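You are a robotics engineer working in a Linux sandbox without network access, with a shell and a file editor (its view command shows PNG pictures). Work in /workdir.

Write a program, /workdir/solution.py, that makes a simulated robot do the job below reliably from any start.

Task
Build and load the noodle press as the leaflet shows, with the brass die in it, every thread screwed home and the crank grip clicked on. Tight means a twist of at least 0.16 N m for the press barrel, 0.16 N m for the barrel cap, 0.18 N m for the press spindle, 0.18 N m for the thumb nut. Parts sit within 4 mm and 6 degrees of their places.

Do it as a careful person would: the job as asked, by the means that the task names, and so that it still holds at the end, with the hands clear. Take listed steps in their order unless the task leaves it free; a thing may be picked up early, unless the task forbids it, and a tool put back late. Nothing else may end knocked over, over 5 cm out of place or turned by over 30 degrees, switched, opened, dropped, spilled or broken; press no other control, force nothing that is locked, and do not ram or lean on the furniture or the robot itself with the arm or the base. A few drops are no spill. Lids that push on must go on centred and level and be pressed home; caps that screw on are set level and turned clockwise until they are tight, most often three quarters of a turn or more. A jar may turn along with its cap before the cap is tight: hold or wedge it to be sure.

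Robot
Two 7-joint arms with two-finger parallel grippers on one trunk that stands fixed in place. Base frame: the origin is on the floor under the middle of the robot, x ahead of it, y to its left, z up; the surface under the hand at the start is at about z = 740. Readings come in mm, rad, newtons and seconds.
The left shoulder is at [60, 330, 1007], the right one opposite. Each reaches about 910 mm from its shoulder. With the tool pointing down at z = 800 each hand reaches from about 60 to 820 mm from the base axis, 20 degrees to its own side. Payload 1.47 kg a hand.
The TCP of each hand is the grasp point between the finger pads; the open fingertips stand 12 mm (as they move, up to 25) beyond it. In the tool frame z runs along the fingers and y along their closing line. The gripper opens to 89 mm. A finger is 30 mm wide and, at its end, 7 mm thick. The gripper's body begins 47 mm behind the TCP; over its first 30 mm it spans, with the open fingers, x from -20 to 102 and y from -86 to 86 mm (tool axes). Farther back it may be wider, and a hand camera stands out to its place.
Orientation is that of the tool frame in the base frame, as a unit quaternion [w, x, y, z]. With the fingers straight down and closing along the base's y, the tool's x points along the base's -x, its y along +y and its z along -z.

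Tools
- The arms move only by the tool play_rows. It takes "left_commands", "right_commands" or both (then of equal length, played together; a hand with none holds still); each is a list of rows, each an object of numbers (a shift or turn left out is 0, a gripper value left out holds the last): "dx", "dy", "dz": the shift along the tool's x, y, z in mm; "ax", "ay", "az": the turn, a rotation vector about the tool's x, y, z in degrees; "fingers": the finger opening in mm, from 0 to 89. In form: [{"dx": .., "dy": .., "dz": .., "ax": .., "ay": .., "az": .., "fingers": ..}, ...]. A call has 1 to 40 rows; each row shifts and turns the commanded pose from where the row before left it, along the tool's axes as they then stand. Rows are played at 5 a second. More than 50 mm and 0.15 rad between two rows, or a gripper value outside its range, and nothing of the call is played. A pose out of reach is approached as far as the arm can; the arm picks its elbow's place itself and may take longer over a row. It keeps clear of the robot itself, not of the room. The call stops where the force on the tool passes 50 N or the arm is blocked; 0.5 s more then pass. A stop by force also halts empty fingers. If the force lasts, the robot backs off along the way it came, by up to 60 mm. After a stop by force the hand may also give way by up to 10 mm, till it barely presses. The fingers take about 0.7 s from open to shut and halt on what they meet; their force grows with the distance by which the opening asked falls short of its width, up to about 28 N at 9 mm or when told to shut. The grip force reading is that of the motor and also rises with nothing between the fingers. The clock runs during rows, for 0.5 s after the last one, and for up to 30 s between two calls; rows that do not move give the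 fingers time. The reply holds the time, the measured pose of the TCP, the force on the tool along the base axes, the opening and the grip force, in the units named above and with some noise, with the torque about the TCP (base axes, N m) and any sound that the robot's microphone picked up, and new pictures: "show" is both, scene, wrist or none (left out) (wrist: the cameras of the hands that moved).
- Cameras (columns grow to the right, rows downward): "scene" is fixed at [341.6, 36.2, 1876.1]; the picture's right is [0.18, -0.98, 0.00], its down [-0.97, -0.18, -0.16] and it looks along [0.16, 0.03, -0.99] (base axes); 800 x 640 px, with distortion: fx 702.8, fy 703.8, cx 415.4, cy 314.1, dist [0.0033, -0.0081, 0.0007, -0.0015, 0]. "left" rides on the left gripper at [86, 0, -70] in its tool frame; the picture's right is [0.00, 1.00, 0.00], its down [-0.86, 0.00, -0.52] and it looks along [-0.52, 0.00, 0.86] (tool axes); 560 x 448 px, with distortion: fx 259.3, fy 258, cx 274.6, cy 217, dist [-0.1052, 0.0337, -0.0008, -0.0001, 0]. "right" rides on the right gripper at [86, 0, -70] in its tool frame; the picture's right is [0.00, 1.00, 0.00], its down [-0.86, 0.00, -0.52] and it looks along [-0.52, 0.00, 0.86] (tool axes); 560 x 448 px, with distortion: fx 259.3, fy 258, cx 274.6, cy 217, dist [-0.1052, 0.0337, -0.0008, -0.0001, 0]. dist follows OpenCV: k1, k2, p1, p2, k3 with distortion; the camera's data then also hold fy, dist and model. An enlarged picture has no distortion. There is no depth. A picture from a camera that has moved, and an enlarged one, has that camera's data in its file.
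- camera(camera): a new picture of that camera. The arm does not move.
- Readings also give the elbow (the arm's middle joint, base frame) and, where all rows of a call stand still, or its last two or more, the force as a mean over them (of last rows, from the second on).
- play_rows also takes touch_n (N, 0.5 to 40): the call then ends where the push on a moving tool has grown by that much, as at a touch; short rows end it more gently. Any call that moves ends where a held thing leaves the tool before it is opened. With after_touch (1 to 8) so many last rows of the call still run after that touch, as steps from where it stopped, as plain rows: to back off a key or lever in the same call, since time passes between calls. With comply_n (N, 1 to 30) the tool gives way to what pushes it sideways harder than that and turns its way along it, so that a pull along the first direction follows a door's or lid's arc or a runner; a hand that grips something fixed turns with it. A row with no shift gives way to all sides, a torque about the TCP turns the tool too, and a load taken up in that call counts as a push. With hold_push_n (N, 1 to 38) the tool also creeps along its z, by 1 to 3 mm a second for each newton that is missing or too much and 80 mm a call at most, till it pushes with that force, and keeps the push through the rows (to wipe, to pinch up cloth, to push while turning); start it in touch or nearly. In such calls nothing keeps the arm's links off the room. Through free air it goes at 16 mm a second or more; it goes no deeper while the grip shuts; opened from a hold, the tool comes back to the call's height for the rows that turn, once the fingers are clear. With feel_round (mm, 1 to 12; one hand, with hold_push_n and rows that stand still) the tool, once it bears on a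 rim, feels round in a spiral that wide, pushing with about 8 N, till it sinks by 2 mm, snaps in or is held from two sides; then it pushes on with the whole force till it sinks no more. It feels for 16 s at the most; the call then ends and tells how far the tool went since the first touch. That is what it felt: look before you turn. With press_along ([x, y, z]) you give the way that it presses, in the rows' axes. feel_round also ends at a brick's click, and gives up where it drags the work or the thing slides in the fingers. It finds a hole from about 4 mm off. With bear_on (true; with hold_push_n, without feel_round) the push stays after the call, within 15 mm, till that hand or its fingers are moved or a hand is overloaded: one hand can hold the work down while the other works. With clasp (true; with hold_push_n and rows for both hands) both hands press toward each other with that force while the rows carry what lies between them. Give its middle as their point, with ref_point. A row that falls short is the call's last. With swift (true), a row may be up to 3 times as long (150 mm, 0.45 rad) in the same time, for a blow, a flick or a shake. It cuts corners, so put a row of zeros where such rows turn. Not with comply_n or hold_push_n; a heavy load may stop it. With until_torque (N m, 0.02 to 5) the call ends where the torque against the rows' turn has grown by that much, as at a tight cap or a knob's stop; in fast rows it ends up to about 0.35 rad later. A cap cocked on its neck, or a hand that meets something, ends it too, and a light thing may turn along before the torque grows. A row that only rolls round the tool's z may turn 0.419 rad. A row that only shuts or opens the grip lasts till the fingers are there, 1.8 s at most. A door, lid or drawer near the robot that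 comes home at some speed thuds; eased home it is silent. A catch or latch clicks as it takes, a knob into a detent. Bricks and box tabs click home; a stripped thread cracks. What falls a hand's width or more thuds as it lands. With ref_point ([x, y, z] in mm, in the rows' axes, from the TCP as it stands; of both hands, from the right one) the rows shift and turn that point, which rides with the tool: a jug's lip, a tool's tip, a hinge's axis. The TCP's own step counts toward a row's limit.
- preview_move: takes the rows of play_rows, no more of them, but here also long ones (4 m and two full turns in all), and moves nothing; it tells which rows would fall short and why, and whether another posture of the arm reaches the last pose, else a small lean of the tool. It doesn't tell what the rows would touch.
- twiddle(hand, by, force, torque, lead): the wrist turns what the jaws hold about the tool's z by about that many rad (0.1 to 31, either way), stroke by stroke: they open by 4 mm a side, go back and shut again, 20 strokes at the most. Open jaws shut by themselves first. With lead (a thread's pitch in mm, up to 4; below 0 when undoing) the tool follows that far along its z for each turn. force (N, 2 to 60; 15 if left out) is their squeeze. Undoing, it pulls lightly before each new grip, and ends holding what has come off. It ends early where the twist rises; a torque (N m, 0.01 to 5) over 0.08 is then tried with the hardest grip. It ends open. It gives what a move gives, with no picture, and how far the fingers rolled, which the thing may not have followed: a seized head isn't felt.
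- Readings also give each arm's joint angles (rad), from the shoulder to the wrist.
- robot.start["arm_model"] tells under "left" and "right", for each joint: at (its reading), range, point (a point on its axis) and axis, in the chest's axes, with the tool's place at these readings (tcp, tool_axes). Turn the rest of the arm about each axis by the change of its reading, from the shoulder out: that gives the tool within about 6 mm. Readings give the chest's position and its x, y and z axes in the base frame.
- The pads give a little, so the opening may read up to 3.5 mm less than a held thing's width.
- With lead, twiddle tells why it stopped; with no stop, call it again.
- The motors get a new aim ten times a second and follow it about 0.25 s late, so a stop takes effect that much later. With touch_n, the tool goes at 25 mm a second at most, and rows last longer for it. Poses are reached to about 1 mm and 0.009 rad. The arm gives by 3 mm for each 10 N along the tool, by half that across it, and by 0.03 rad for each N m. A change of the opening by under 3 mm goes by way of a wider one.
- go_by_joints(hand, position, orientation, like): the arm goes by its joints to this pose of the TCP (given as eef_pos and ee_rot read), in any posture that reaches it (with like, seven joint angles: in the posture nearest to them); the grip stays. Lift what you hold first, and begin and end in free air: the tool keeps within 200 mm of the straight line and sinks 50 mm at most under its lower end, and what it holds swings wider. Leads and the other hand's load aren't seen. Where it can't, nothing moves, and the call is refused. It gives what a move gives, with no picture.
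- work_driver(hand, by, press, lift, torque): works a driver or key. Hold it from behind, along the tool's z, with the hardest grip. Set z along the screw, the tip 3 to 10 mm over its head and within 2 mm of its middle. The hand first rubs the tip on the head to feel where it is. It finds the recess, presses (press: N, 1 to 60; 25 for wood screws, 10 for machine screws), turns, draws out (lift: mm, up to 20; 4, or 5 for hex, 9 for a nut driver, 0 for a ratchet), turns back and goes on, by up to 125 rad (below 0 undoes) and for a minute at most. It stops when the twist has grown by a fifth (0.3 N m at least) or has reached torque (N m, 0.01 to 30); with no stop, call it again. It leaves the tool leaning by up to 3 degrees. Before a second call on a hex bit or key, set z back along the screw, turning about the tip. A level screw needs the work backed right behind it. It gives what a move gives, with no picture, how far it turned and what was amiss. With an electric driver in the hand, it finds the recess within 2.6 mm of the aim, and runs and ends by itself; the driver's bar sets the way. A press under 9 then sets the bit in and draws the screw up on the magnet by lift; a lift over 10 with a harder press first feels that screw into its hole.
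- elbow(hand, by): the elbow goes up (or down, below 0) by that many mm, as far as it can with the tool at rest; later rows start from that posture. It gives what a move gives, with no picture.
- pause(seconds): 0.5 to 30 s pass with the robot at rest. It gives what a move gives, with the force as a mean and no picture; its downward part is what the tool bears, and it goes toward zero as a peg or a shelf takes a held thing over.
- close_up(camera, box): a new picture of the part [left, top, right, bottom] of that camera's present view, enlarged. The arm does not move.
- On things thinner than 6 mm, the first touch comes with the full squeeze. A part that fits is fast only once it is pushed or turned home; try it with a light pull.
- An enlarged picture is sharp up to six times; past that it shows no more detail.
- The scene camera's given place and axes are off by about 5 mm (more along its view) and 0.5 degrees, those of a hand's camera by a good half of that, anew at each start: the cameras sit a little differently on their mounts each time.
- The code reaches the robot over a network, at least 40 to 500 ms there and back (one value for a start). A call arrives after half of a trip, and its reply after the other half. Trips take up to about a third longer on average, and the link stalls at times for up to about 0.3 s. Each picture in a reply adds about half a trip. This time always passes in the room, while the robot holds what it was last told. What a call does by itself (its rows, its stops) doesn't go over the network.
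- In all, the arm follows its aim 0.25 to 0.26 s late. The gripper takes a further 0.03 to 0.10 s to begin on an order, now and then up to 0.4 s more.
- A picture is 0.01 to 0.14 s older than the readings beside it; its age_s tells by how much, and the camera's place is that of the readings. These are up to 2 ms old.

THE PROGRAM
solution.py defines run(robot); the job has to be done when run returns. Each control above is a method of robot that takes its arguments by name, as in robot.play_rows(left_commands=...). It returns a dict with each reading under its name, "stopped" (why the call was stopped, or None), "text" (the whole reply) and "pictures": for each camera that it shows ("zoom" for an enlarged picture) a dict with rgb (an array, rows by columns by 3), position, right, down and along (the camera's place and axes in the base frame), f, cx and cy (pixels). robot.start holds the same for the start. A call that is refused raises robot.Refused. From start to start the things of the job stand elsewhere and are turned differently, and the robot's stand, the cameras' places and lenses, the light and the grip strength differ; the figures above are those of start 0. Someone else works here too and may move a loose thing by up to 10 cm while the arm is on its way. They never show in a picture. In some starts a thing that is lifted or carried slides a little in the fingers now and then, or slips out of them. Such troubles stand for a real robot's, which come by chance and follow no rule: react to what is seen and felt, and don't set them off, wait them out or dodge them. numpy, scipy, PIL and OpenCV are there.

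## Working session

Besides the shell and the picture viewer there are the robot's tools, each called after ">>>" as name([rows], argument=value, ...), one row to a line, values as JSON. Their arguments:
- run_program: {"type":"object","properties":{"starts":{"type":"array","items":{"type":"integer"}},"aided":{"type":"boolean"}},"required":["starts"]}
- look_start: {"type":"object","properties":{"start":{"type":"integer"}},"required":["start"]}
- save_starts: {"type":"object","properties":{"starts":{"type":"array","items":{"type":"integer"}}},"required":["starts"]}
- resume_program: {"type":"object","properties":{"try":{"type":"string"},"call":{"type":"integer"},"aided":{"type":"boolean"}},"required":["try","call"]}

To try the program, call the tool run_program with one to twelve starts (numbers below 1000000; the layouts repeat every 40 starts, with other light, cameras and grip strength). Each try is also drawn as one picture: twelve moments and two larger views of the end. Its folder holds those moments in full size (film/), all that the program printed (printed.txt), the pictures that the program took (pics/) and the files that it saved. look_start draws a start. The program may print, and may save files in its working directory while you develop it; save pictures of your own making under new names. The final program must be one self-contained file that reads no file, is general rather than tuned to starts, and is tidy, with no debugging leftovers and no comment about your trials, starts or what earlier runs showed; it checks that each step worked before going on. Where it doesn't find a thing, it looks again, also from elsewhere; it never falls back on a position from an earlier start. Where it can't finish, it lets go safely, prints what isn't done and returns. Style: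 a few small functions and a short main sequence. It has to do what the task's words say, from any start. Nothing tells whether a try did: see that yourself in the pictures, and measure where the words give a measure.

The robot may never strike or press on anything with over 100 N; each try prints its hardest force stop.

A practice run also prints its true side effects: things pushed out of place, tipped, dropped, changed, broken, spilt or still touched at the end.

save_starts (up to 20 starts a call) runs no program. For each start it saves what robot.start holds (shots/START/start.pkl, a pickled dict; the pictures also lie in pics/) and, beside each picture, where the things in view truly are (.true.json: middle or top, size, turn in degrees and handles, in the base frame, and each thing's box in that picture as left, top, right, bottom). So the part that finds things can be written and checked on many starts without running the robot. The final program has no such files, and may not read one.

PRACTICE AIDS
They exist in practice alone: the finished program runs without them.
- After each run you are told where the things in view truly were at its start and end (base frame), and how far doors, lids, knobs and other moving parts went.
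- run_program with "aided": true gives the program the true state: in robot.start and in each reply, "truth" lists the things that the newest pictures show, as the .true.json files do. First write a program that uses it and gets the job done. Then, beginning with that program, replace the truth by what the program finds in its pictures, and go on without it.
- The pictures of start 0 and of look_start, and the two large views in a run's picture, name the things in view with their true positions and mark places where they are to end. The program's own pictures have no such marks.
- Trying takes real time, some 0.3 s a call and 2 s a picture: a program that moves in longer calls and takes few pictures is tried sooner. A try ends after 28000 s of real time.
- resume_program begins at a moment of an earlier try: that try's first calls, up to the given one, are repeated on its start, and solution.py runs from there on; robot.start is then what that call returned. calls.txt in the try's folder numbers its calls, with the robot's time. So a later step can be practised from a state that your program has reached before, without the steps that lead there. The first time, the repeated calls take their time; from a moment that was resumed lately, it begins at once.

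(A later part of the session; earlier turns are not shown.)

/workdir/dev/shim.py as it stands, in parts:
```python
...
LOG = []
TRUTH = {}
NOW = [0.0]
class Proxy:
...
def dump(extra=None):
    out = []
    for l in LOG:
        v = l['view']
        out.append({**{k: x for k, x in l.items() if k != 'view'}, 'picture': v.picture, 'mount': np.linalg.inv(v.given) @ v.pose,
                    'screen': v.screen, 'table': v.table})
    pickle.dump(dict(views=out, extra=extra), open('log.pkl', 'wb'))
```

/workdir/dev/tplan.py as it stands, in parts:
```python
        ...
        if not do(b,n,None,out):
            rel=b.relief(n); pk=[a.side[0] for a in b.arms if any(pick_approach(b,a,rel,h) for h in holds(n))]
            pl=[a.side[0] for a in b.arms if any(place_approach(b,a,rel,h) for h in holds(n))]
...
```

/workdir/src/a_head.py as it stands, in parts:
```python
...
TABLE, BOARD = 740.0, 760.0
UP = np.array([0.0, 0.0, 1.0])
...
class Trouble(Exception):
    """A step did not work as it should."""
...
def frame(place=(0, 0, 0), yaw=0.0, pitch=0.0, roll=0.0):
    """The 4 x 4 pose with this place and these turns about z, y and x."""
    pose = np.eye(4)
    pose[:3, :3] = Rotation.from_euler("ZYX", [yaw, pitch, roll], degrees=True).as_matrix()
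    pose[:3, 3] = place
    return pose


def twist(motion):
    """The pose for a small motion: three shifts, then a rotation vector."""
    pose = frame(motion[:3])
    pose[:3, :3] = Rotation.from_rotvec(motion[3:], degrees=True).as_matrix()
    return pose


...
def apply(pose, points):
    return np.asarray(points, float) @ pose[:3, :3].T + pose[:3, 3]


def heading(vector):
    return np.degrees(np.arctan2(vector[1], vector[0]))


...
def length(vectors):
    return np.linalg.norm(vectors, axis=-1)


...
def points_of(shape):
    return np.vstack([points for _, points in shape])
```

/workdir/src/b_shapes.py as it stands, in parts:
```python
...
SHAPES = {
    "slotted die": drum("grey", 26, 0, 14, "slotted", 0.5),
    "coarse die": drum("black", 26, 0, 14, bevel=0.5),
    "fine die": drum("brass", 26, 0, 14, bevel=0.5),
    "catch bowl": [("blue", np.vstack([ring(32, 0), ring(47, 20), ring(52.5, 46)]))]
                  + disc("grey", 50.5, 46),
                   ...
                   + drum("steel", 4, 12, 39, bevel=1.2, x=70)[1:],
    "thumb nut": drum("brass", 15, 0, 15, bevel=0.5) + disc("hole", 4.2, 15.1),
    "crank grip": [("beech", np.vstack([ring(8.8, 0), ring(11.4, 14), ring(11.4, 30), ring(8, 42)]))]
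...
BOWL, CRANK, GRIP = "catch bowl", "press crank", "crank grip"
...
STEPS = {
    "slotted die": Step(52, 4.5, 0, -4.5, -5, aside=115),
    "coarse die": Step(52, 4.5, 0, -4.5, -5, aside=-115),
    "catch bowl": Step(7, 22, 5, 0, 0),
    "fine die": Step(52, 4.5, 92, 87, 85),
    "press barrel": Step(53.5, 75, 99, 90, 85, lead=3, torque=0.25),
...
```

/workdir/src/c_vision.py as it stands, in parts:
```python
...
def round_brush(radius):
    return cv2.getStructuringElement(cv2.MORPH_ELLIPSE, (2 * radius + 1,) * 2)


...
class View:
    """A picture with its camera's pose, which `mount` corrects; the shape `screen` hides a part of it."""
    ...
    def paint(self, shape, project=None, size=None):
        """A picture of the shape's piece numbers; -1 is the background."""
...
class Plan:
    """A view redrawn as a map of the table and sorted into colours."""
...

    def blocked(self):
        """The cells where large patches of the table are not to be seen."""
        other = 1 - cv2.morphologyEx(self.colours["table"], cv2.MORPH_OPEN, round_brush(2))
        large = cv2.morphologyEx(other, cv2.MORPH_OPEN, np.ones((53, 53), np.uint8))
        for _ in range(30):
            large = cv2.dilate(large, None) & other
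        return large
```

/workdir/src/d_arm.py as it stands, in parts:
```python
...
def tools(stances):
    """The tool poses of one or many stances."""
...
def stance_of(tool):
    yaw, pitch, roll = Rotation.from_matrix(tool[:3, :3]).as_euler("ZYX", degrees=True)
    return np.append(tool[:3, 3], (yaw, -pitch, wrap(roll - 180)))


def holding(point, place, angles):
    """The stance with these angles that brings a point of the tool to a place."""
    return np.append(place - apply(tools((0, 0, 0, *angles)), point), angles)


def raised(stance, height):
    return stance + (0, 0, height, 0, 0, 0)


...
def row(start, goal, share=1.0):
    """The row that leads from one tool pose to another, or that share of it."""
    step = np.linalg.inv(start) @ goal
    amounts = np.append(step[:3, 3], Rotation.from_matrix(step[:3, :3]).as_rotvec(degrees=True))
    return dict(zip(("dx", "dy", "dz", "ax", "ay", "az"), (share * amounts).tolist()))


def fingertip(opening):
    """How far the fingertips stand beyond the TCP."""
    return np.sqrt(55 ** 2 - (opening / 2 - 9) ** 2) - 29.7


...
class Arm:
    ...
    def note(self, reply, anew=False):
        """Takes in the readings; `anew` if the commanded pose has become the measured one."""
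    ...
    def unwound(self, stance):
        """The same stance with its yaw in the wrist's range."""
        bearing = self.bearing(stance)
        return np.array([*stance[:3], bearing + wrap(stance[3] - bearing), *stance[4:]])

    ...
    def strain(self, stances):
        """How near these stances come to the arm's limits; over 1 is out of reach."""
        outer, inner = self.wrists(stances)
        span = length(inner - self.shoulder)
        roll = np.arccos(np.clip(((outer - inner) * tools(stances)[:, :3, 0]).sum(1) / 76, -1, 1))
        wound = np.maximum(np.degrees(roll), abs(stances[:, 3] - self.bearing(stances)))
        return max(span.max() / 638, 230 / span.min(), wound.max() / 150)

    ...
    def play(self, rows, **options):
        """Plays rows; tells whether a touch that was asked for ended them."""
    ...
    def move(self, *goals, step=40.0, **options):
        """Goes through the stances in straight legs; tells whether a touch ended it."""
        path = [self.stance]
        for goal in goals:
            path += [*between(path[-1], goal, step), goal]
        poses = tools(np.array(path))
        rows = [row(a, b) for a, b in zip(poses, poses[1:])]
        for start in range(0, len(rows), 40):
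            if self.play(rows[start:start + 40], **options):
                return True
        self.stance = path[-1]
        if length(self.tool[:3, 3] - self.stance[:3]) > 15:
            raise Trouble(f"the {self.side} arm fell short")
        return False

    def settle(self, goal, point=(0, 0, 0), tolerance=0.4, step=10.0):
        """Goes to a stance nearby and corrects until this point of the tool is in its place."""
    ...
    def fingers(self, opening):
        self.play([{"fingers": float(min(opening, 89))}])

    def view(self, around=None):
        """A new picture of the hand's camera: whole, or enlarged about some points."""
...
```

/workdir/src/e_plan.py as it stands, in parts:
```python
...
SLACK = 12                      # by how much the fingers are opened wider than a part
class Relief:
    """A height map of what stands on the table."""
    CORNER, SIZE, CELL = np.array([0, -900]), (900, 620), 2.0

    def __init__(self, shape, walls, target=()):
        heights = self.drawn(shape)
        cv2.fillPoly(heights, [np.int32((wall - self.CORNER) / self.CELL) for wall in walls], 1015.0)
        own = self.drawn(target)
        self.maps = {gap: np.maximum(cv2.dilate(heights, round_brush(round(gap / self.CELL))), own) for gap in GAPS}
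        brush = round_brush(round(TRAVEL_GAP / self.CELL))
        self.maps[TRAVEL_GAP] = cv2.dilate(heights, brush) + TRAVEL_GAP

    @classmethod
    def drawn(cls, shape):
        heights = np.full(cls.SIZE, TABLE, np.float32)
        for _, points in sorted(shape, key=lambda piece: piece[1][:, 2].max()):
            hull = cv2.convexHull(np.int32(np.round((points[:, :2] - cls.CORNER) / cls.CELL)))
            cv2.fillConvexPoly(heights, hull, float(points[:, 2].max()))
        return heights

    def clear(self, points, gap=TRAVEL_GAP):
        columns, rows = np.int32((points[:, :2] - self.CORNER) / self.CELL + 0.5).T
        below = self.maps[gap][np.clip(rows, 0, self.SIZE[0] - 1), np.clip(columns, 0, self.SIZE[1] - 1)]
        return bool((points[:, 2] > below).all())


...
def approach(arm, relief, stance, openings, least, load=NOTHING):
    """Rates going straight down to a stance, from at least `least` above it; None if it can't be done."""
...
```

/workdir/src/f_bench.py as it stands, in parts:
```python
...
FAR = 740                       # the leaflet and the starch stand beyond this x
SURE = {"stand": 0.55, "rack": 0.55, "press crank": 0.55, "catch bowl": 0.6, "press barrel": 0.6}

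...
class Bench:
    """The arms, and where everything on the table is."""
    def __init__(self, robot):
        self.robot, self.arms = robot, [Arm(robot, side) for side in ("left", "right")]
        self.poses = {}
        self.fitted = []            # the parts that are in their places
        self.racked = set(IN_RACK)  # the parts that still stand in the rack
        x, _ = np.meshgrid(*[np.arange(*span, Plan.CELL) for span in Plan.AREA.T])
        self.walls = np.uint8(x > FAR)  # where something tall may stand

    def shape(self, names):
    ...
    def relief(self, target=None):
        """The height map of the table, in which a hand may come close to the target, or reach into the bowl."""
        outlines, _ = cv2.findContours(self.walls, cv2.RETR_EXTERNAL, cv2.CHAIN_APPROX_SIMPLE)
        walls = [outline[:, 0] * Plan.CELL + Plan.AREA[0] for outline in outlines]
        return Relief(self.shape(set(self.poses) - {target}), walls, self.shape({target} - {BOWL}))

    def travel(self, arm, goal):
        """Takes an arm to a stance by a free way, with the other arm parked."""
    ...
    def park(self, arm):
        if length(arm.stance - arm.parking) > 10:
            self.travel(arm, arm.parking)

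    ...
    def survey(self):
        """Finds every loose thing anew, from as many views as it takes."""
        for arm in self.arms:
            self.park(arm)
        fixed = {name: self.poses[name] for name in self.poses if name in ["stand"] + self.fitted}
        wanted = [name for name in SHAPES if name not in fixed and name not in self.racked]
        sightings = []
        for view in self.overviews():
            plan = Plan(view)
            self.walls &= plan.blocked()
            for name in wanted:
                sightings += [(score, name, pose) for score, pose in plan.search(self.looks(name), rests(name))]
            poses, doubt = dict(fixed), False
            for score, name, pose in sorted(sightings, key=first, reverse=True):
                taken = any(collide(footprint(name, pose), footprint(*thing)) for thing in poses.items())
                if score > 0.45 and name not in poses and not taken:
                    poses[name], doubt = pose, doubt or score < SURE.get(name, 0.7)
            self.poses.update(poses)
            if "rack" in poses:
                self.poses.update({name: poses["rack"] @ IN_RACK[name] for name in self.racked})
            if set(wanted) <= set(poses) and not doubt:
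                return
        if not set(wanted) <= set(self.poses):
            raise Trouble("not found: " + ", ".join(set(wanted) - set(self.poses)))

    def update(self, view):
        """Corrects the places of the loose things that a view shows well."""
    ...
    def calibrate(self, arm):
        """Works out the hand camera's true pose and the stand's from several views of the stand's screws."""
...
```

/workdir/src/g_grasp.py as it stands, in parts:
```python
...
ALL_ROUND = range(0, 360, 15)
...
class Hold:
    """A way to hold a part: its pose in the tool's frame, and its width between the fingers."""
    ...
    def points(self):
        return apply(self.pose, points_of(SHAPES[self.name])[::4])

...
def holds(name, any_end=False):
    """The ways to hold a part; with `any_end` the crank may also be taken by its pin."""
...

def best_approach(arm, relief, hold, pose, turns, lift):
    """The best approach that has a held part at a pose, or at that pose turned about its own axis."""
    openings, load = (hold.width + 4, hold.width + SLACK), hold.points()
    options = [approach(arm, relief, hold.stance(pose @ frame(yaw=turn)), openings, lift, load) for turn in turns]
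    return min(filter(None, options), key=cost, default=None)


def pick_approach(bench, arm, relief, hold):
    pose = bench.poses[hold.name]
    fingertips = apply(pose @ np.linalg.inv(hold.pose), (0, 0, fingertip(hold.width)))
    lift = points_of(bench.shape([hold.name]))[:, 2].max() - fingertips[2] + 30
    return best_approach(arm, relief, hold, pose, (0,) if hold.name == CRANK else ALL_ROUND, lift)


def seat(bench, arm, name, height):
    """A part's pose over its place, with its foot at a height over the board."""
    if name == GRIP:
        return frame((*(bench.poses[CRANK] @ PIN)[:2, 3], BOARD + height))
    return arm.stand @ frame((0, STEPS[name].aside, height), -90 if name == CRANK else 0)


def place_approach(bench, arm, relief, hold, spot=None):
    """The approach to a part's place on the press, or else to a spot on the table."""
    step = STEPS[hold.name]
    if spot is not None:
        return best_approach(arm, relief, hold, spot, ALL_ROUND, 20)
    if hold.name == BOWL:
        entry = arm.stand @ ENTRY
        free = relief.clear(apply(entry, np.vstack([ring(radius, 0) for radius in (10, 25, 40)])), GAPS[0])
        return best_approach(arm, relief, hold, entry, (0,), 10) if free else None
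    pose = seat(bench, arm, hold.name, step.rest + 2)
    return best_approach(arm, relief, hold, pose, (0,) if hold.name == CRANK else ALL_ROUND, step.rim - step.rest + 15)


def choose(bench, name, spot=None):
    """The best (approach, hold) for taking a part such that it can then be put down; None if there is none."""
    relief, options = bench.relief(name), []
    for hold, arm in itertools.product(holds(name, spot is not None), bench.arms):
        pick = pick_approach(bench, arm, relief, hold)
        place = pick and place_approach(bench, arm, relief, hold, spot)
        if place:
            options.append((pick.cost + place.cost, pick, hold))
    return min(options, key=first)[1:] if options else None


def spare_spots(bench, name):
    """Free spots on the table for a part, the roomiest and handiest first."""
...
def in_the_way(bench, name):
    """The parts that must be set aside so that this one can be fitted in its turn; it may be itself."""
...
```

```bash
cd /workdir; python - <<'E'
p='src/c_vision.py'; s=open(p).read()
s=s[:s.index('    def blocked(self')]+'''    def blocked(self, known):
        """The cells where something large, other than the known shape, hides the table."""
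        table = self.colours["table"] | (self.view.paint(known, self.cells, self.colours["table"].shape) >= 0)
        other = 1 - cv2.morphologyEx(table, cv2.MORPH_OPEN, round_brush(6))
        large = cv2.morphologyEx(other, cv2.MORPH_OPEN, np.ones((53, 53), np.uint8))
        for _ in range(30):
            large = cv2.dilate(large, None) & other
        return large


'''
open(p,'w').write(s)

p='src/e_plan.py'; s=open(p).read()
s=s.replace('''        heights = self.drawn(shape)
        cv2.fillPoly(heights, [np.int32((wall - self.CORNER) / self.CELL) for wall in walls], 1015.0)
''','''        onto = np.c_[np.eye(2) * Plan.CELL, Plan.AREA[0] - self.CORNER] / self.CELL
        heights = np.maximum(self.drawn(shape), cv2.warpAffine(walls, onto, self.SIZE[::-1], flags=cv2.INTER_NEAREST))
''').replace('''    """A height map of what stands on the table."""''','''    """A height map of a shape and of `walls`, which are heights in the cells of a Plan."""''')
open(p,'w').write(s)

p='src/f_bench.py'; s=open(p).read()
s=s.replace('''        outlines, _ = cv2.findContours(self.walls, cv2.RETR_EXTERNAL, cv2.CHAIN_APPROX_SIMPLE)
        walls = [outline[:, 0] * Plan.CELL + Plan.AREA[0] for outline in outlines]
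''','''        walls = cv2.dilate(self.walls, round_brush(5))
        walls = np.float32(walls * np.minimum(TABLE + self.slopes * Plan.CELL * np.cumsum(walls, axis=1), 1020))
''')
s=s.replace('''        x, _ = np.meshgrid(*[np.arange(*span, Plan.CELL) for span in Plan.AREA.T])
        self.walls = np.uint8(x > FAR)  # where something tall may stand
''','''        x, y = np.meshgrid(*[np.arange(*span, Plan.CELL) for span in Plan.AREA.T])
        self.walls = np.uint8(x > FAR)              # where something tall may stand
        self.slopes = np.where(y > -200, 2.2, 100)  # the leaflet, on the left, leans back
''').replace('''            self.walls &= plan.blocked()
''','').replace('''            if set(wanted) <= set(poses) and not doubt:''','''            self.walls &= plan.blocked(self.shape(self.poses))
            if set(wanted) <= set(poses) and not doubt:''')
open(p,'w').write(s)

p='src/d_arm.py'; s=open(p).read()
s=s.replace("span.max() / 638","span.max() / 641")
open(p,'w').write(s)

p='src/g_grasp.py'; s=open(p).read()
s=s.replace('''def best_approach(arm, relief, hold, pose, turns, lift):
    """The best approach that has a held part at a pose, or at that pose turned about its own axis."""
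    openings, load = (hold.width + 4, hold.width + SLACK), hold.points()
    options = [approach(arm, relief, hold.stance(pose @ frame(yaw=turn)), openings, lift, load) for turn in turns]
    return min(filter(None, options), key=cost, default=None)


def pick_approach(bench, arm, relief, hold):
    pose = bench.poses[hold.name]
    fingertips = apply(pose @ np.linalg.inv(hold.pose), (0, 0, fingertip(hold.width)))
    lift = points_of(bench.shape([hold.name]))[:, 2].max() - fingertips[2] + 30
    return best_approach(arm, relief, hold, pose, (0,) if hold.name == CRANK else ALL_ROUND, lift)
''','''def best_approach(arm, relief, hold, pose, turns=ALL_ROUND, lift=0.0):
    """The best approach that has a held part at a pose, or at that pose turned about its own axis.

    It starts at least `lift` above, and with the fingertips well over the part's top."""
    openings, load = (hold.width + 4, hold.width + SLACK), hold.points()
    top, options = apply(pose, points_of(SHAPES[hold.name]))[:, 2].max(), []
    for turn in turns:
        stance = hold.stance(pose @ frame(yaw=turn))
        tips = apply(tools(stance), list(itertools.product((-15, 15), (-15, 15), [fingertip(hold.width)])))
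        options.append(approach(arm, relief, stance, openings, max(lift, top + 19 - tips[:, 2].min()), load))
    return min(filter(None, options), key=cost, default=None)


def turns_of(name):
    """The turns about its own axis that leave a part as it is."""
    return (0,) if name == CRANK else ALL_ROUND
''')
s=s.replace("best_approach(arm, relief, hold, spot, ALL_ROUND, 20)","best_approach(arm, relief, hold, spot)").replace("best_approach(arm, relief, hold, entry, (0,), 10)","best_approach(arm, relief, hold, entry, (0,))")
s=s.replace("(0,) if hold.name == CRANK else ALL_ROUND, step.rim","turns_of(hold.name), step.rim")
s=s.replace("pick = pick_approach(bench, arm, relief, hold)","pick = best_approach(arm, relief, hold, bench.poses[name], turns_of(name))")
open(p,'w').write(s)
p='dev/tplan.py'; s=open(p).read()
s=s.replace(".blocked()",".blocked(b.shape(b.poses))").replace("pick_approach(b,a,rel,h)","best_approach(a,rel,h,b.poses[n],turns_of(n))")
s=s.replace("    return True\n","""    if spot is None and STEPS[n].lead and not any(best_approach(a,b.relief(n),holds(n)[0],seat(b,a,n,STEPS[n].rest+2)) for a in b.arms): out.append('**NOSCREW**')
    return True
""")
open(p,'w').write(s)
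E
cat > src/h_work.py <<'E'
# ---------------------------------------------------------------- the work

def measure(arm, name, pose, spans, pivot=None, shape=None):
    """Fits a part to a close-up of where it is thought to be; None if it isn't seen there."""
    shape = shape or SHAPES[name]
    quality, found = arm.view(apply(pose, points_of(shape))).refine(shape, pose, spans, pivot)
    return found if quality > 0.2 else None


def take(bench, name, spot=None):
    """Picks a part up in a way that suits its place, or that spot on the table; returns the arm."""
    for first_look in (True, False):
        choice = choose(bench, name, spot)
        if choice is None:
            raise Trouble(f"the {name} is out of the hands' reach")
        pick, hold = choice
        arm = pick.arm
        arm.fingers(hold.width + SLACK)
        bench.travel(arm, pick.hover)
        if first_look:
            arm.play([{}])
            bench.update(arm.view())
    arm.settle(pick.hover, tolerance=1)
    pose = measure(arm, name, bench.poses[name], (5, 5, 0, 0, 0, 6 * (name == CRANK)))
    if pose is None:
        raise Trouble(f"the {name} is not where it was")
    stance = arm.unwound(stance_of(pose @ np.linalg.inv(bench.poses[name]) @ tools(pick.stance)))
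    bench.poses[name] = pose
    reach_down(arm, stance, hold)
    arm.fingers(0)
    if abs(arm.opening - hold.width) > 4:
        arm.fingers(hold.width + SLACK)
        raise Trouble(f"the fingers missed the {name}")
    slip = list(row(arm.tool, tools(stance)).values()) * np.array([1, 0, 1, 0, 1, 0])
    arm.load = Hold(name, twist(slip) @ hold.pose, hold.width)
    del bench.poses[name]
    bench.racked.discard(name)
    arm.move(raised(stance, 10), step=4)
    arm.move(raised(stance, pick.hover[2] - stance[2]), step=20)
    return arm


def reach_down(arm, stance, hold):
    """Lowers the open fingers round a part."""
    arm.settle(raised(stance, arm.stance[2] - stance[2]), tolerance=0.8)
    if arm.move(raised(stance, 2), step=4, touch_n=5):
        raise Trouble(f"the fingers met something beside the {hold.name}")
    arm.settle(stance, (0, 0, fingertip(hold.width)))


def check_load(arm):
    """Looks at how the part lies in the fingers now."""
    hold = arm.load
    pose = measure(arm, hold.name, arm.tool @ hold.pose, (7, 0, 7, 0, 10, 0), arm.tool @ frame((0, 0, 15)))
    if pose is not None:
        change = list(row(arm.tool @ hold.pose, pose).values())
        if length(change[:3]) > 2.5 or length(change[3:]) > 4:
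            hold.pose = np.linalg.inv(arm.tool) @ pose


def lower(arm, depth):
    """Lowers the load slowly, by this much or until it bears on something."""
    return arm.move(raised(arm.stance, -depth), step=1, touch_n=4)


def insert(arm, pose, rim):
    """Lowers the load into a place whose mouth is `rim` above the pose."""
    foot = arm.load.pose[:3, 3]
    arm.settle(raised(arm.unwound(arm.load.stance(pose)), rim + 3), foot)
    lower(arm, rim + 4.5)
    if apply(arm.tool, foot)[2] - pose[2, 3] > 2.5:
        down = (-arm.tool[2, :3]).tolist()
        arm.play([{}] * 3, hold_push_n=8, feel_round=4, press_along=down)
        lower(arm, apply(arm.tool, foot)[2] - pose[2, 3] + 1.5)
    return apply(arm.tool, foot)[2] - pose[2, 3] < 2.5


def let_go(bench, arm):
    hold, arm.load = arm.load, None
    bench.poses[hold.name] = arm.tool @ hold.pose
    arm.fingers(hold.width + (SLACK - 2))


def put(bench, arm, spot=None):
    """Carries the load to its place, or to a spot on the table, and lets it go there."""
    name, step = arm.load.name, STEPS[arm.load.name]
    place = place_approach(bench, arm, bench.relief(), arm.load, spot)
    if place is None:
        raise Trouble(f"the {name} can't be put down as it is held")
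    pose = tools(place.stance) @ arm.load.pose
    bench.travel(arm, place.hover)
    if spot is None and name == GRIP:
        arm.settle(place.hover, tolerance=1)
        crank = bench.poses[CRANK]
        found = measure(arm, CRANK, crank, (1, 1, 0, 0, 0, 8), shape=SHAPES[CRANK][-5:])
        bench.poses[CRANK] = crank if found is None else found
        pose[:2, 3] = seat(bench, arm, name, 0)[:2, 3]
    for _ in range(3):
        arm.settle(place.hover, tolerance=1)
        check_load(arm)
        if spot is None and name == BOWL:
            return slide_in(bench, arm, pose)
        if insert(arm, pose, 2) if spot is not None else insert(arm, frame(-2 * UP) @ pose, step.rim - step.rest):
            break
    else:
        raise Trouble(f"the {name} does not go in")
    if spot is None and name == GRIP:
        click(arm)
    let_go(bench, arm)
    if spot is None:
        bench.poses[name] = seat(bench, arm, name, step.rest if step.lead else step.seat)
        bench.fitted.append(name)
    if spot is not None or not step.lead or abs(place.stance[4]) > 3:
        arm.move(raised(arm.stance, 10), step=5)
        arm.move(place.hover, step=15)


def slide_in(bench, arm, entry):
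    """Sets the bowl down under the bridge, as far in as the hand goes."""
    foot = arm.load.pose[:3, 3]
    inner = arm.stand @ frame((-25, 0, 0))
    stance = arm.unwound(arm.load.stance(entry))
    arm.settle(stance, foot)
    stance = arm.unwound(arm.load.stance(frame(16 * UP) @ inner))
    if arm.move(stance, step=4, touch_n=4):
        raise Trouble("the bowl met something on its way in")
    arm.settle(raised(stance, -10), foot)
    lower(arm, 12)
    let_go(bench, arm)
    bench.poses[BOWL] = inner
    bench.fitted.append(BOWL)
    arm.move(stance_of_near(arm, arm.tool @ frame((0, 0, -45))), step=5)


def stance_of_near(arm, tool):
    return arm.unwound(stance_of(tool))


def push_bowl(bench, arm):
    """Pushes the bowl with the shut fingers until it meets the stop pins."""
    tip, lean = (0, 0, fingertip(0)), 30 * np.sign(arm.stance[5])
    angles = (arm.stance[3], 0, lean)
    start, end = (holding(tip, apply(arm.stand, (x, 0, 26)), angles) for x in (-95, -50))
    arm.fingers(0)
    arm.move(raised(start, 45), step=15)
    arm.settle(start)
    met = arm.move(end, step=1.2, touch_n=2.5)
    reached = apply(np.linalg.inv(arm.stand) @ arm.tool, tip)
    arm.move(start, raised(start, 100), step=15)
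    bench.poses[BOWL] = arm.stand
    if not met or abs(reached[0] + 58) > 4:
        print("BOWL", reached)


def screw(bench, arm, name):
    """Turns a part that rests at the start of its thread until it is tight."""
    step, hold = STEPS[name], holds(name)[0]
    if arm.stance[2] > tools(hold.stance(bench.poses[name]))[2, 3] + 10:
        relief = bench.relief(name)
        options = [best_approach(other, relief, hold, seat(bench, other, name, step.rest + 2)) for other in bench.arms]
        grasp = min(filter(None, options), key=cost)
        arm = grasp.arm
        arm.fingers(hold.width + SLACK)
        bench.travel(arm, grasp.hover)
        reach_down(arm, raised(grasp.stance, -2), hold)
    for _ in range(6):
        reply = bench.robot.twiddle(hand=arm.side, by=30, lead=step.lead, force=20, torque=step.torque)
        arm.note(reply, anew=True)
        if reply["stopped"]:
            break
    bench.poses[name] = seat(bench, arm, name, step.seat)
    top = points_of(bench.shape([name]))[:, 2].max()
    arm.move(raised(arm.stance, top + 19 + fingertip(hold.width) - arm.stance[2]), step=10)
    if "torque asked" not in (reply["stopped"] or ""):
        raise Trouble(f"the {name} did not get tight")
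    return arm


def click(arm):
    """Presses the grip home and tries it with a light pull."""
    arm.play([{}] * 8, hold_push_n=12, press_along=(-arm.tool[2, :3]).tolist())
    return arm.move(raised(arm.stance, 8), step=1, touch_n=14)


def set_aside(bench, name):
    spot = next((spot for spot in spare_spots(bench, name) if choose(bench, name, spot)), None)
    if spot is None:
        raise Trouble(f"the {name} can't be set aside")
    put(bench, take(bench, name, spot), spot)


def fit(bench, name):
    step = STEPS[name]
    for other in in_the_way(bench, name):
        set_aside(bench, other)
    arm = take(bench, name)
    put(bench, arm)
    if name == BOWL:
        push_bowl(bench, arm)
    if step.lead:
        arm = screw(bench, arm, name)
    arm.play([{}])
    measure(arm, name, bench.poses[name], (0, 0, 8, 0, 0, 0))
    if name == "thumb nut":
        found = measure(arm, CRANK, bench.poses[CRANK], (0, 0, 0, 0, 0, 35))
        bench.poses[CRANK] = bench.poses[CRANK] if found is None else found


def recover(bench):
    for arm in bench.arms:
        if arm.load:
            relief = bench.relief()
            spot = next(spot for spot in spare_spots(bench, arm.load.name) if place_approach(bench, arm, relief, arm.load, spot))
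            put(bench, arm, spot)
    bench.survey()


def persist(bench, action, *arguments, tries=4):
    for _ in range(tries):
        try:
            return action(*arguments)
        except Trouble as trouble:
            print(f"Looking again: {trouble}.")
            recover(bench)
    raise Trouble("gave up")


def job(bench):
    for arm in bench.arms:
        arm.move(arm.parking)
    bench.survey()
    for arm in bench.arms:
        bench.calibrate(arm)
    for name in STEPS:
        if name == "press barrel":
            for later in list(STEPS)[5:]:
                persist(bench, lambda: [set_aside(bench, other) for other in in_the_way(bench, later)])
        persist(bench, fit, bench, name)
    for arm in bench.arms:
        bench.park(arm)
E
cat >> dev/shim.py <<'E'
def tstr(name):
    t = TRUTH.get(name)
    return t and f"T{t['centre']} yaw{t['yaw']} tilt{t['tilt']} z{t['foot_top_z']}"
_refine = View.refine
def refine(self, shape, pose, spans, pivot=None):
    q, found = _refine(self, shape, pose, spans, pivot)
    by = [f.name for f in traceback.extract_stack()[:-1]]
    if 'calibrate' not in by:
        name = next((n for n in SHAPES if SHAPES[n] is shape), CRANK)
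        LOG[-1].update(name=name, shape=shape, pose=pose, spans=spans, pivot=pivot, found=found, q=q)
        pv = frame(pose[:3, 3]) if pivot is None else frame(pose[:3, 3]) @ frame(-pivot[:3, 3]) @ pivot
        ch = np.array(list(row(pv, found @ np.linalg.inv(pose) @ pv).values()))
        print(f' see#{len(LOG)-1} t{NOW[0]:.0f} {by[-2]} {name} q{q:.2f} at {found[:3, 3]} yaw{heading(found[:3, 0]):.0f} change {ch}', tstr(name))
    return q, found
View.refine = refine
def traced(f):
    def g(*a, **k):
        arm = next((x for x in a if isinstance(x, Arm)), None)
        print(f'{f.__name__} t{NOW[0]:.0f} r{time.time() - T0:.0f} #{ROBOT[0].n}', [x for x in a if isinstance(x, str)], arm and (arm.side, arm.stance))
        r = f(*a, **k)
        if f.__name__ == 'insert': print('  inserted', r, apply(arm.tool, arm.load.pose[:3, 3]), 'aim', a[1][:3, 3])
        if f.__name__ == 'take': print('  took', r.side, r.stance, r.opening)
        return r
    return g
T0 = time.time(); ROBOT = []
for _n in ('take', 'put', 'insert', 'screw', 'push_bowl', 'recover', 'click', 'set_aside'):
    if _n in globals(): globals()[_n] = traced(globals()[_n])
E
cat > dev/x2.py <<'E'
def run(robot):
    robot = Proxy(robot); ROBOT.append(robot); bench = Bench(robot)
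    try: job(bench)
    except Exception: traceback.print_exc(file=__import__('sys').stdout)
    for a in bench.arms: print(a.side, a.stand[:3, 3], heading(a.stand[:3, 0]))
    dump(bench.poses)
E
bash dev/build.sh dev/shim.py dev/x2.py; python -c "import solution"; cd dev; export OMP_NUM_THREADS=1; (python tplan.py "[0,2,5,12]" > /tmp/a.txt 2>&1 &  python tplan.py "[11,15,18,19]" > /tmp/b.txt 2>&1; wait); cat /tmp/a.txt /tmp/b.txt
```

```text
0 [515.  50.] 35 die l15/13+17|die l-15/15+17|bowl r0/6+8|die l0/6+6|barr l0/7+7|doug l0/6+7|pist r0/6+6|cap r45/26+24|spin l0/8+7|cran r0/7+14|nut l15/16+12|grip r15/15+15
2 [565. 100.] 44 die l0/6+19|die l0/7+18|bowl r0/7+8|die l15/14+12|barr l0/7+7|doug r15/12+13|pist l0/9+6|cap l0/6+6|spin l15/15+13|cran r30/22+24|nut l45/28+24|grip r15/12+16
5 [515. -50.] 60 die l15/13+16|die r15/15+17|bowl l0/7+8|die l0/7+6|cran r0/7+6 ->[280.   0.] w8|nut r45/52+25 ->[370.   0.] w29|barr l0/7+7|doug l15/12+13|pist r0/6+6|cap r0/6+6|spin r0/9+7|cran r0/8+11|nut r0/6+6|grip r0/8+6
12 [565.   0.] 43 die l15/12+16|die l0/6+20|bowl r0/8+8|die l0/7+6|barr l30/22+19|doug r0/6+8|pist r15/13+12|cap r0/10+7|spin r0/10+11|cran r15/17+18|nut r0/7+9|grip r0/9+9
11 [565.   0.] 41 die l15/13+16|die l0/6+20|doug r0/6+6 ->[370. 180.] w44.5|bowl l0/8+8|die l15/13+12|barr l0/7+7|doug r0/6+8|pist r0/6+6|cap r0/6+7|spin r15/14+13|cran r0/7+14|nut r30/21+18|grip r15/18+15
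15 [565.   0.] 48 die l0/7+19|die l0/7+20|bowl l0/6+8|die l0/34+6|cran r15/14+12 ->[340. 120.] w8|barr l0/7+7|doug r30/22+19|pist r0/6+6|cap r0/6+7|spin r0/8+11|cran l0/7+14|nut r0/6+9|grip r0/6+9
18 [565. -50.] 46 die l15/12+16|die r15/14+17|bowl l0/7+8|die l0/8+6|cran r30/22+19 ->[340.   0.] w8|barr l15/16+13|doug r0/6+7|pist r0/6+6|cap r0/6+6|spin r0/9+9|cran r0/10+13|nut l15/16+13|grip r0/7+8
19 [ 565. -100.] 39 die l0/10+20|die r0/11+19|bowl l0/6+8|die l0/8+8|cran r30/21+20 ->[340.   0.] w8|barr l0/7+10|doug r0/6+7|pist r0/6+6|cap r30/20+18|spin r0/7+8|cran r0/9+12|nut r15/15+12|grip r0/6+7
```

>>> run_program(starts=[0,3,4,9], aided=true)

```text
start 0: the program ran to its end; ended at 1548 s after 576 calls; force stops 0; side effects: none; picture: runs/016_start0/film.png
truly, at the start (base frame, mm): catch bowl middle [391.0, 216.0, 763.0], turned -60.0 degrees; fine die middle [484.0, 483.0, 747.0], turned 169.0 degrees; slotted die middle [661.0, 257.0, 747.0], turned -3.0 degrees; coarse die middle [580.0, 239.0, 747.0], turned -93.0 degrees; rice dough middle [341.0, -232.0, 769.0], turned -139.0 degrees; press piston middle [699.0, -209.0, 755.0], turned 46.0 degrees; press crank middle [603.0, -245.0, 759.0], turned -179.0 degrees; press barrel middle [648.0, 358.0, 792.0], turned -26.0 degrees; barrel cap middle [834.0, -15.0, 754.0], turned 0.0 degrees; press spindle middle [658.0, 54.0, 799.0], turned -111.0 degrees; thumb nut middle [736.0, 38.0, 747.0], turned 93.0 degrees; crank grip middle [628.0, -26.0, 791.0], turned -111.0 degrees; dough saucer middle [490.0, -180.0, 747.0], turned -90.0 degrees; spindle rack middle [642.0, 12.0, 761.0], turned -111.0 degrees
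truly, at the end (base frame, mm): catch bowl middle [517.0, 51.0, 783.0], turned -31.0 degrees; slotted die middle [515.0, 165.0, 762.0], turned -108.0 degrees; coarse die middle [515.0, -64.0, 762.0], turned -109.0 degrees; press crank middle [514.0, 14.0, 1043.0], turned -91.0 degrees; press barrel middle [515.0, 50.0, 898.0], turned 128.0 degrees; barrel cap middle [515.0, 50.0, 953.0], turned 37.0 degrees; press spindle middle [515.0, 50.0, 1001.0], turned -165.0 degrees; thumb nut middle [596.0, 128.0, 752.0], turned -79.0 degrees; crank grip middle [637.0, -28.0, 791.0], turned -111.0 degrees
1.3 , 1112.17,  -30.09,   15.11,    0.  ]))
   [534 t1122] twiddle {'hand': 'left', 'by': 30, 'lead': 1.25, 'force': 20, 'torque': 0.27} [514.5, 50.3, 1074.8] [0.4, 0.9, -0.6] 13.8 ['fingers rolled: 22.166', 'strokes: 8']
   [535 t1188] twiddle {'hand': 'left', 'by': 30, 'lead': 1.25, 'force': 20, 'torque': 0.27} [514.5, 49.9, 1074.1] [-0.4, 0.4, -0.5] 13.6 ['fingers rolled: 18.5', 'strokes: 7']
   [536 t1255] twiddle {'hand': 'left', 'by': 30, 'lead': 1.25, 'force': 20, 'torque': 0.27} [515.5, 50.0, 1073.1] [0.5, -0.4, 0.8] 13.6 ['fingers rolled: 18.85', 'strokes: 7']
   [537 t1322] twiddle {'hand': 'left', 'by': 30, 'lead': 1.25, 'force': 20, 'torque': 0.27} [514.7, 49.6, 1071.7] [0.0, -0.4, -1.3] 13.6 ['fingers rolled: 18.85', 'strokes: 7']
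   [538 t1390] twiddle {'hand': 'left', 'by': 30, 'lead': 1.25, 'force': 20, 'torque': 0.27} [514.3, 49.3, 1070.5] [0.5, -0.6, 0.6] 13.6 ['fingers rolled: 18.85', 'strokes: 7']
   [539 t1457] twiddle {'hand': 'left', 'by': 30, 'lead': 1.25, 'force': 20, 'torque': 0.27} [514.1, 50.0, 1069.9] [-0.2, -0.3, 0.8] 13.6 ['fingers rolled: 18.85', 'strokes: 7']
Looking again: the thumb nut did not get tight.
recover t1459 r1545 #540 [] None
take t1468 r1559 #543 ['thumb nut'] None
 see#67 t1490 take thumb nut q0.10 at [ 510.75   47.44 1040.  ] yaw-0 change [-4.58 -2.66  0.    0.    0.    0.  ] T[596.0, 128.0, 752.0] yaw-79.0 tilt48 z[732.0, 771.0]
Looking again: the thumb nut is not where it was.
recover t1490 r1575 #552 [] None
take t1495 r1586 #554 ['thumb nut'] None
 see#70 t1517 take thumb nut q0.09 at [ 510.51   47.57 1040.  ] yaw-0 change [-4.82 -2.54  0.    0.    0.    0.  ] T[596.0, 128.0, 752.0] yaw-79.0 tilt48 z[732.0, 771.0]
Looking again: the thumb nut is not where it was.
recover t1517 r1602 #563 [] None
take t1522 r1612 #565 ['thumb nut'] None
 see#73 t1543 take thumb nut q0.10 at [ 510.69   47.36 1040.  ] yaw-0 change [-4.64 -2.74  0.    0.    0.    0.  ] T[596.0, 128.0, 752.0] yaw-79.0 tilt48 z[732.0, 771.0]
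Looking again: the thumb nut is not where it was.
recover t1543 r1628 #574 [] None
Traceback (most recent call last):
  File "solution.py", line 1252, in run
    try: job(bench)
         ~~~^^^^^^^
  File "solution.py", line 1181, in job
    persist(bench, fit, bench, name)
    ~~~~~~~^^^^^^^^^^^^^^^^^^^^^^^^^
  File "solution.py", line 1168, in persist
    raise Trouble("gave up")
<run_path>.Trouble: gave up
left [515.34  50.1  760.  ] -0.09058541860195822
right [514.34  50.07 760.  ] 0.03177009463979072

start 3: the program ran to its end; ended at 1158 s after 507 calls; force stops 1, the hardest at 50 N; side effects: none; picture: runs/016_start3/film.png
truly, at the start (base frame, mm): catch bowl middle [413.0, 246.0, 763.0], turned 161.0 degrees; fine die middle [640.0, -2.0, 747.0], turned -60.0 degrees; slotted die middle [542.0, 298.0, 747.0], turned 37.0 degrees; coarse die middle [537.0, 147.0, 747.0], turned -52.0 degrees; rice dough middle [379.0, -95.0, 769.0], turned -126.0 degrees; press piston middle [324.0, -363.0, 755.0], turned 97.0 degrees; press crank middle [801.0, -360.0, 759.0], turned -50.0 degrees; press barrel middle [358.0, 94.0, 792.0], turned -3.0 degrees; barrel cap middle [678.0, -507.0, 754.0], turned 107.0 degrees; press spindle middle [667.0, -172.0, 799.0], turned -111.0 degrees; thumb nut middle [740.0, -144.0, 747.0], turned 171.0 degrees; crank grip middle [636.0, -251.0, 791.0], turned -111.0 degrees; dough saucer middle [490.0, -330.0, 747.0], turned -90.0 degrees; spindle rack middle [651.0, -214.0, 761.0], turned -111.0 degrees
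truly, at the end (base frame, mm): catch bowl middle [517.0, -100.0, 783.0], turned 69.0 degrees; fine die middle [515.0, -99.0, 852.0], turned -60.0 degrees; slotted die middle [515.0, 17.0, 764.0], turned 126.0 degrees; coarse die middle [514.0, -216.0, 762.0], turned -30.0 degrees; rice dough middle [514.0, -100.0, 888.0], turned -52.0 degrees; press crank middle [516.0, -134.0, 1047.0], turned -88.0 degrees; press barrel middle [515.0, -100.0, 898.0], turned 151.0 degrees; barrel cap middle [515.0, -100.0, 953.0], turned 159.0 degrees; press spindle middle [515.0, -100.0, 1001.0], turned -129.0 degrees; thumb nut middle [515.0, -100.0, 1048.0], turned 114.0 degrees; crank grip middle [518.0, -170.0, 1061.0], turned -107.0 degrees
   0.    0.    0.01] T[516.0, -134.0, 1047.0] yaw-89.0 tilt0 z[1028.0, 1067.0]
   [494 t1134] play_rows {} [516.5, -169.9, 1128.9] [0.5, 0.2, -0.2] 22.8 ['stops so far: 1, the hardest at 50 N']
 see#64 t1134 check_load crank grip q0.35 at [ 517.03 -169.89 1083.45] yaw15 change [ 0.44  0.    0.36  0.    1.   -0.  ] T[517.0, -170.0, 1105.0] yaw-108.0 tilt0 z[1084.0, 1126.0]
insert t1134 r1347 #495 [] ('right', array([ 516.58, -169.97, 1129.1 ,   15.  ,    0.2 ,    0.  ]))
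   [496 t1136] play_rows {} [516.5, -169.6, 1115.5] [-0.6, -0.4, -0.2] 22.8 ['stops so far: 1, the hardest at 50 N']
   [497 t1143] play_rows {'touch_n': 4} [516.4, -169.9, 1085.3] [0.1, 0.7, 1.0] 22.8 ['heard: snap', 'stops so far: 1, the hardest at 50 N', "stopped in row 33 (right hand): the force on the tool changed by as much as was asked; the commanded pose now lies on the row's line, as far along as the tool got"]
   [498 t1144] play_rows {} [516.4, -169.9, 1085.3] [-0.2, 0.8, 0.5] 22.8 ['stops so far: 1, the hardest at 50 N']
  inserted True [ 516.5 -170.  1040.2] aim [ 516.55 -170.01 1040.  ]
click t1144 r1356 #498 [] ('right', array([ 516.4 , -169.9 , 1085.3 ,   15.06,    0.33,   -0.16]))
   [499 t1146] play_rows {'hold_push_n': 12, 'press_along': [-0.0056882548146013215, -0.0027700720138663718, 0.9999799850288015]} [517.0, -170.2, 1084.9] [-2.6, -0.3, 11.7] 22.8 ['stops so far: 1, the hardest at 50 N']
   [500 t1147] play_rows {} [517.0, -170.2, 1084.9] [-2.3, -1.0, 12.4] 22.8 ['stops so far: 1, the hardest at 50 N']
   [501 t1149] play_rows {'touch_n': 14} [516.8, -169.9, 1085.0] [-0.9, 1.2, -2.4] 22.8 ['stops so far: 1, the hardest at 50 N']
   [502 t1150] play_rows {} [516.0, -169.8, 1086.7] [0.0, 0.1, 0.7] 32.6 ['stops so far: 1, the hardest at 50 N']
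   [503 t1152] play_rows {} [516.6, -169.6, 1095.6] [-0.2, 0.1, 0.2] 32.6 ['stops so far: 1, the hardest at 50 N']
   [504 t1153] play_rows {} [515.9, -169.2, 1122.8] [-0.4, 0.8, 0.3] 32.6 ['stops so far: 1, the hardest at 50 N']
   [505 t1154] play_rows {} [515.8, -169.1, 1122.5] [0.2, -1.4, -0.4] 32.6 ['stops so far: 1, the hardest at 50 N']
 see#65 t1154 fit crank grip q0.44 at [ 516.55 -170.01 1039.38] yaw0 change [ 0.    0.   -0.62  0.    0.    0.  ] T[518.0, -170.0, 1061.0] yaw-107.0 tilt0 z[1040.0, 1082.0]
   [507 t1158] play_rows {} [247.2, -559.6, 1075.6] [0.1, -0.7, 0.3] 32.6 ['stops so far: 1, the hardest at 50 N']
left [ 515.07 -100.87  760.  ] -0.03540476602105602
right [ 514.4  -100.01  760.  ] -0.02677808267341601

start 4: the program ran to its end; ended at 1194 s after 517 calls; force stops 0; side effects: none; picture: runs/016_start4/film.png
truly, at the start (base frame, mm): catch bowl middle [388.0, 207.0, 763.0], turned -14.0 degrees; fine die middle [682.0, 288.0, 747.0], turned -52.0 degrees; slotted die middle [544.0, 390.0, 747.0], turned 78.0 degrees; coarse die middle [595.0, 233.0, 747.0], turned -98.0 degrees; rice dough middle [676.0, 102.0, 769.0], turned 151.0 degrees; press piston middle [643.0, -258.0, 755.0], turned -128.0 degrees; press crank middle [365.0, -352.0, 759.0], turned -76.0 degrees; press barrel middle [559.0, 484.0, 792.0], turned 15.0 degrees; barrel cap middle [563.0, -417.0, 754.0], turned -16.0 degrees; press spindle middle [720.0, -6.0, 799.0], turned -110.0 degrees; thumb nut middle [581.0, -178.0, 747.0], turned 156.0 degrees; crank grip middle [691.0, -86.0, 791.0], turned -110.0 degrees; dough saucer middle [490.0, -180.0, 747.0], turned -90.0 degrees; spindle rack middle [705.0, -49.0, 761.0], turned -110.0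 degrees
truly, at the end (base frame, mm): catch bowl middle [517.0, 50.0, 783.0], turned 21.0 degrees; slotted die middle [515.0, 164.0, 762.0], turned -27.0 degrees; coarse die middle [515.0, -66.0, 762.0], turned 143.0 degrees; press crank middle [517.0, 16.0, 1047.0], turned -87.0 degrees; press barrel middle [515.0, 50.0, 898.0], turned 150.0 degrees; barrel cap middle [515.0, 50.0, 953.0], turned 47.0 degrees; press spindle middle [515.0, 50.0, 1001.0], turned -127.0 degrees; thumb nut middle [515.0, 50.0, 1048.0], turned 173.0 degrees; crank grip middle [518.0, -20.0, 1061.0], turned -105.0 degrees
   54.3 , 1075.6 ,   43.39,   -7.03,   -0.29]))
   [473 t1037] twiddle {'hand': 'right', 'by': 30, 'lead': 1.25, 'force': 20, 'torque': 0.27} [516.5, 51.7, 1070.3] [-0.4, -0.5, -1.2] 42.3 ['fingers rolled: 18.326', 'strokes: 7']
   [474 t1096] twiddle {'hand': 'right', 'by': 30, 'lead': 1.25, 'force': 20, 'torque': 0.27} [516.3, 50.7, 1066.7] [1.2, -0.3, 0.2] 42.3 ['fingers rolled: 15.882', 'strokes: 6']
   [475 t1130] twiddle {'hand': 'right', 'by': 30, 'lead': 1.25, 'force': 20, 'torque': 0.27} [516.2, 51.0, 1065.9] [-0.3, -0.5, -0.2] 42.3 ['fingers rolled: 3.875', 'strokes: 4', 'stopped: the twist at the wrist rose to the torque asked for']
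 see#56 t1133 fit thumb nut q0.41 at [ 515.11   50.64 1039.7 ] yaw0 change [ 0.  -0.  -0.3  0.   0.  -0. ] T[515.0, 50.0, 1048.0] yaw173.0 tilt0 z[1040.0, 1055.0]
 see#57 t1133 fit press crank q0.19 at [ 514.62   49.55 1028.  ] yaw-85 change [-0.  -0.   0.   0.   0.   5.2] T[517.0, 16.0, 1047.0] yaw-87.0 tilt0 z[1028.0, 1067.0]
take t1133 r1315 #479 ['crank grip'] None
 see#59 t1147 take crank grip q0.46 at [692.14 -85.75 770.  ] yaw70 change [0.54 1.19 0.   0.   0.   0.  ] T[691.0, -86.0, 791.0] yaw-110.0 tilt0 z[770.0, 812.0]
  took right [692.14 -85.75 856.25  25.     0.     0.  ] 22.0
put t1157 r1332 #495 [] ('right', array([692.14, -85.75, 856.25,  25.  ,   0.  ,   0.  ]))
 see#60 t1163 put press crank q0.47 at [ 514.58   50.59 1028.  ] yaw-86 change [-0.04  1.04  0.    0.    0.    3.56] T[517.0, 16.0, 1047.0] yaw-87.0 tilt0 z[1028.0, 1067.0]
 see#61 t1164 check_load crank grip q0.39 at [ 512.95  -20.91 1082.07] yaw30 change [-1.27  0.    1.84  0.    1.02  0.  ] T[513.0, -21.0, 1105.0] yaw-105.0 tilt1 z[1084.0, 1126.0]
insert t1164 r1341 #501 [] ('right', array([ 514.58,  -20.46, 1129.4 ,   30.  ,    0.17,    0.  ]))
   [507 t1177] play_rows {'touch_n': 4} [519.1, -19.3, 1085.6] [1.1, 0.8, 0.3] 22.0 ['heard: snap', "stopped in row 33 (right hand): the force on the tool changed by as much as was asked; the commanded pose now lies on the row's line, as far along as the tool got"]
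  inserted True [ 519.04  -19.54 1040.3 ] aim [ 518.89  -19.28 1040.  ]
click t1178 r1355 #508 [] ('right', array([ 519.1 ,  -19.3 , 1085.7 ,   29.91,   -0.06,   -0.22]))
 see#62 t1188 fit crank grip q0.59 at [ 518.89  -19.28 1039.49] yaw0 change [ 0.    0.   -0.51  0.    0.    0.  ] T[518.0, -20.0, 1061.0] yaw-105.0 tilt0 z[1040.0, 1082.0]
left [514.62  49.55 760.  ] -0.02331712857048045
right [515.11  50.64 760.  ] 0.046251238834104744

start 9: the program ran to its end; ended at 197 s after 95 calls; force stops 0; side effects: np coarse is still touched; picture: runs/016_start9/film.png
truly, at the start (base frame, mm): catch bowl middle [562.0, 488.0, 763.0], turned -138.0 degrees; fine die middle [734.0, 225.0, 747.0], turned -80.0 degrees; slotted die middle [286.0, 152.0, 747.0], turned 107.0 degrees; coarse die middle [679.0, 360.0, 747.0], turned 119.0 degrees; rice dough middle [852.0, -254.0, 769.0], turned 130.0 degrees; press piston middle [289.0, -59.0, 755.0], turned -1.0 degrees; press crank middle [689.0, -10.0, 759.0], turned 144.0 degrees; press barrel middle [511.0, 298.0, 792.0], turned -11.0 degrees; barrel cap middle [582.0, -344.0, 754.0], turned 59.0 degrees; press spindle middle [615.0, -142.0, 799.0], turned -82.0 degrees; thumb nut middle [783.0, -163.0, 747.0], turned 55.0 degrees; crank grip middle [626.0, -227.0, 791.0], turned -82.0 degrees; dough saucer middle [490.0, -230.0, 747.0], turned -90.0 degrees; spindle rack middle [621.0, -187.0, 761.0], turned -82.0 degrees
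truly, at the end (base frame, mm): catch bowl middle [562.0, 488.0, 763.0], turned -138.0 degrees; fine die middle [734.0, 225.0, 747.0], turned -80.0 degrees; slotted die middle [515.0, 117.0, 765.0], turned 138.0 degrees; coarse die middle [361.0, -41.0, 792.0], turned 47.0 degrees; rice dough middle [852.0, -254.0, 769.0], turned 130.0 degrees; press piston middle [289.0, -59.0, 755.0], turned -1.0 degrees; press crank middle [689.0, -10.0, 759.0], turned 144.0 degrees; press barrel middle [511.0, 298.0, 792.0], turned -11.0 degrees; barrel cap middle [582.0, -344.0, 754.0], turned 59.0 degrees; press spindle middle [615.0, -142.0, 799.0], turned -82.0 degrees; thumb nut middle [783.0, -163.0, 747.0], turned 55.0 degrees; crank grip middle [626.0, -227.0, 791.0], turned -82.0 degrees; dough saucer middle [490.0, -230.0, 747.0], turned -90.0 degrees; spindle rack middle [621.0, -187.0, 761.0], turned -82.0 degrees
8  0.   -3.97 -0.  ] T[514.0, 114.0, 893.0] yaw137.0 tilt0 z[885.0, 900.0]
insert t130 r167 #60 [] ('right', array([514.97, 114.8 , 913.19,  89.91,  -0.33,   0.  ]))
  inserted True [514.65 114.53 754.25] aim [514.97 114.6  755.5 ]
 see#16 t151 fit slotted die q0.40 at [514.97 114.6  751.05] yaw-0 change [ 0.    0.   -3.95  0.    0.    0.  ] T[515.0, 117.0, 765.0] yaw138.0 tilt6 z[754.0, 775.0]
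take t151 r192 #73 ['coarse die'] None
 see#18 t173 take coarse die q0.45 at [678.77 359.21 740.  ] yaw0 change [-6.66  1.73  0.    0.    0.    0.  ] T[679.0, 360.0, 747.0] yaw119.0 tilt0 z[740.0, 754.0]
  took left [677.27 359.21 798.72  -0.    15.     0.  ] 51.3
put t188 r232 #93 [] ('left', array([677.27, 359.21, 798.72,  -0.  ,  15.  ,   0.  ]))
Looking again: the left arm fell short.
recover t192 r237 #94 [] None
put t192 r237 #94 [] ('left', array([ 513.2 , -117.09,  916.21,   74.83,   14.93,    0.  ]))
Traceback (most recent call last):
  File "solution.py", line 1164, in persist
    return action(*arguments)
  File "solution.py", line 1140, in fit
    put(bench, arm)
    ~~~^^^^^^^^^^^^
  File "solution.py", line 1242, in g
    r = f(*a, **k)
  File "solution.py", line 1034, in put
    bench.travel(arm, place.hover)
    ~~~~~~~~~~~~^^^^^^^^^^^^^^^^^^
  File "solution.py", line 729, in travel
    arm.move(*way)
    ~~~~~~~~^^^^^^
  File "solution.py", line 536, in move
    raise Trouble(f"the {self.side} arm fell short")
<run_path>.Trouble: the left arm fell short

During handling of the above exception, another exception occurred:

Traceback (most recent call last):
  File "solution.py", line 1252, in run
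    try: job(bench)
         ~~~^^^^^^^
  File "solution.py", line 1181, in job
    persist(bench, fit, bench, name)
    ~~~~~~~^^^^^^^^^^^^^^^^^^^^^^^^^
  File "solution.py", line 1167, in persist
    recover(bench)
    ~~~~~~~^^^^^^^
  File "solution.py", line 1242, in g
    r = f(*a, **k)
  File "solution.py", line 1157, in recover
    put(bench, arm, spot)
    ~~~^^^^^^^^^^^^^^^^^^
  File "solution.py", line 1242, in g
    r = f(*a, **k)
  File "solution.py", line 1034, in put
    bench.travel(arm, place.hover)
    ~~~~~~~~~~~~^^^^^^^^^^^^^^^^^^
  File "solution.py", line 729, in travel
    arm.move(*way)
    ~~~~~~~~^^^^^^
  File "solution.py", line 536, in move
    raise Trouble(f"the {self.side} arm fell short")
<run_path>.Trouble: the left arm fell short
left [513.97  -0.48 760.  ] -0.165058068724244
right [514.79  -0.4  760.  ] -0.0868320397864374
```

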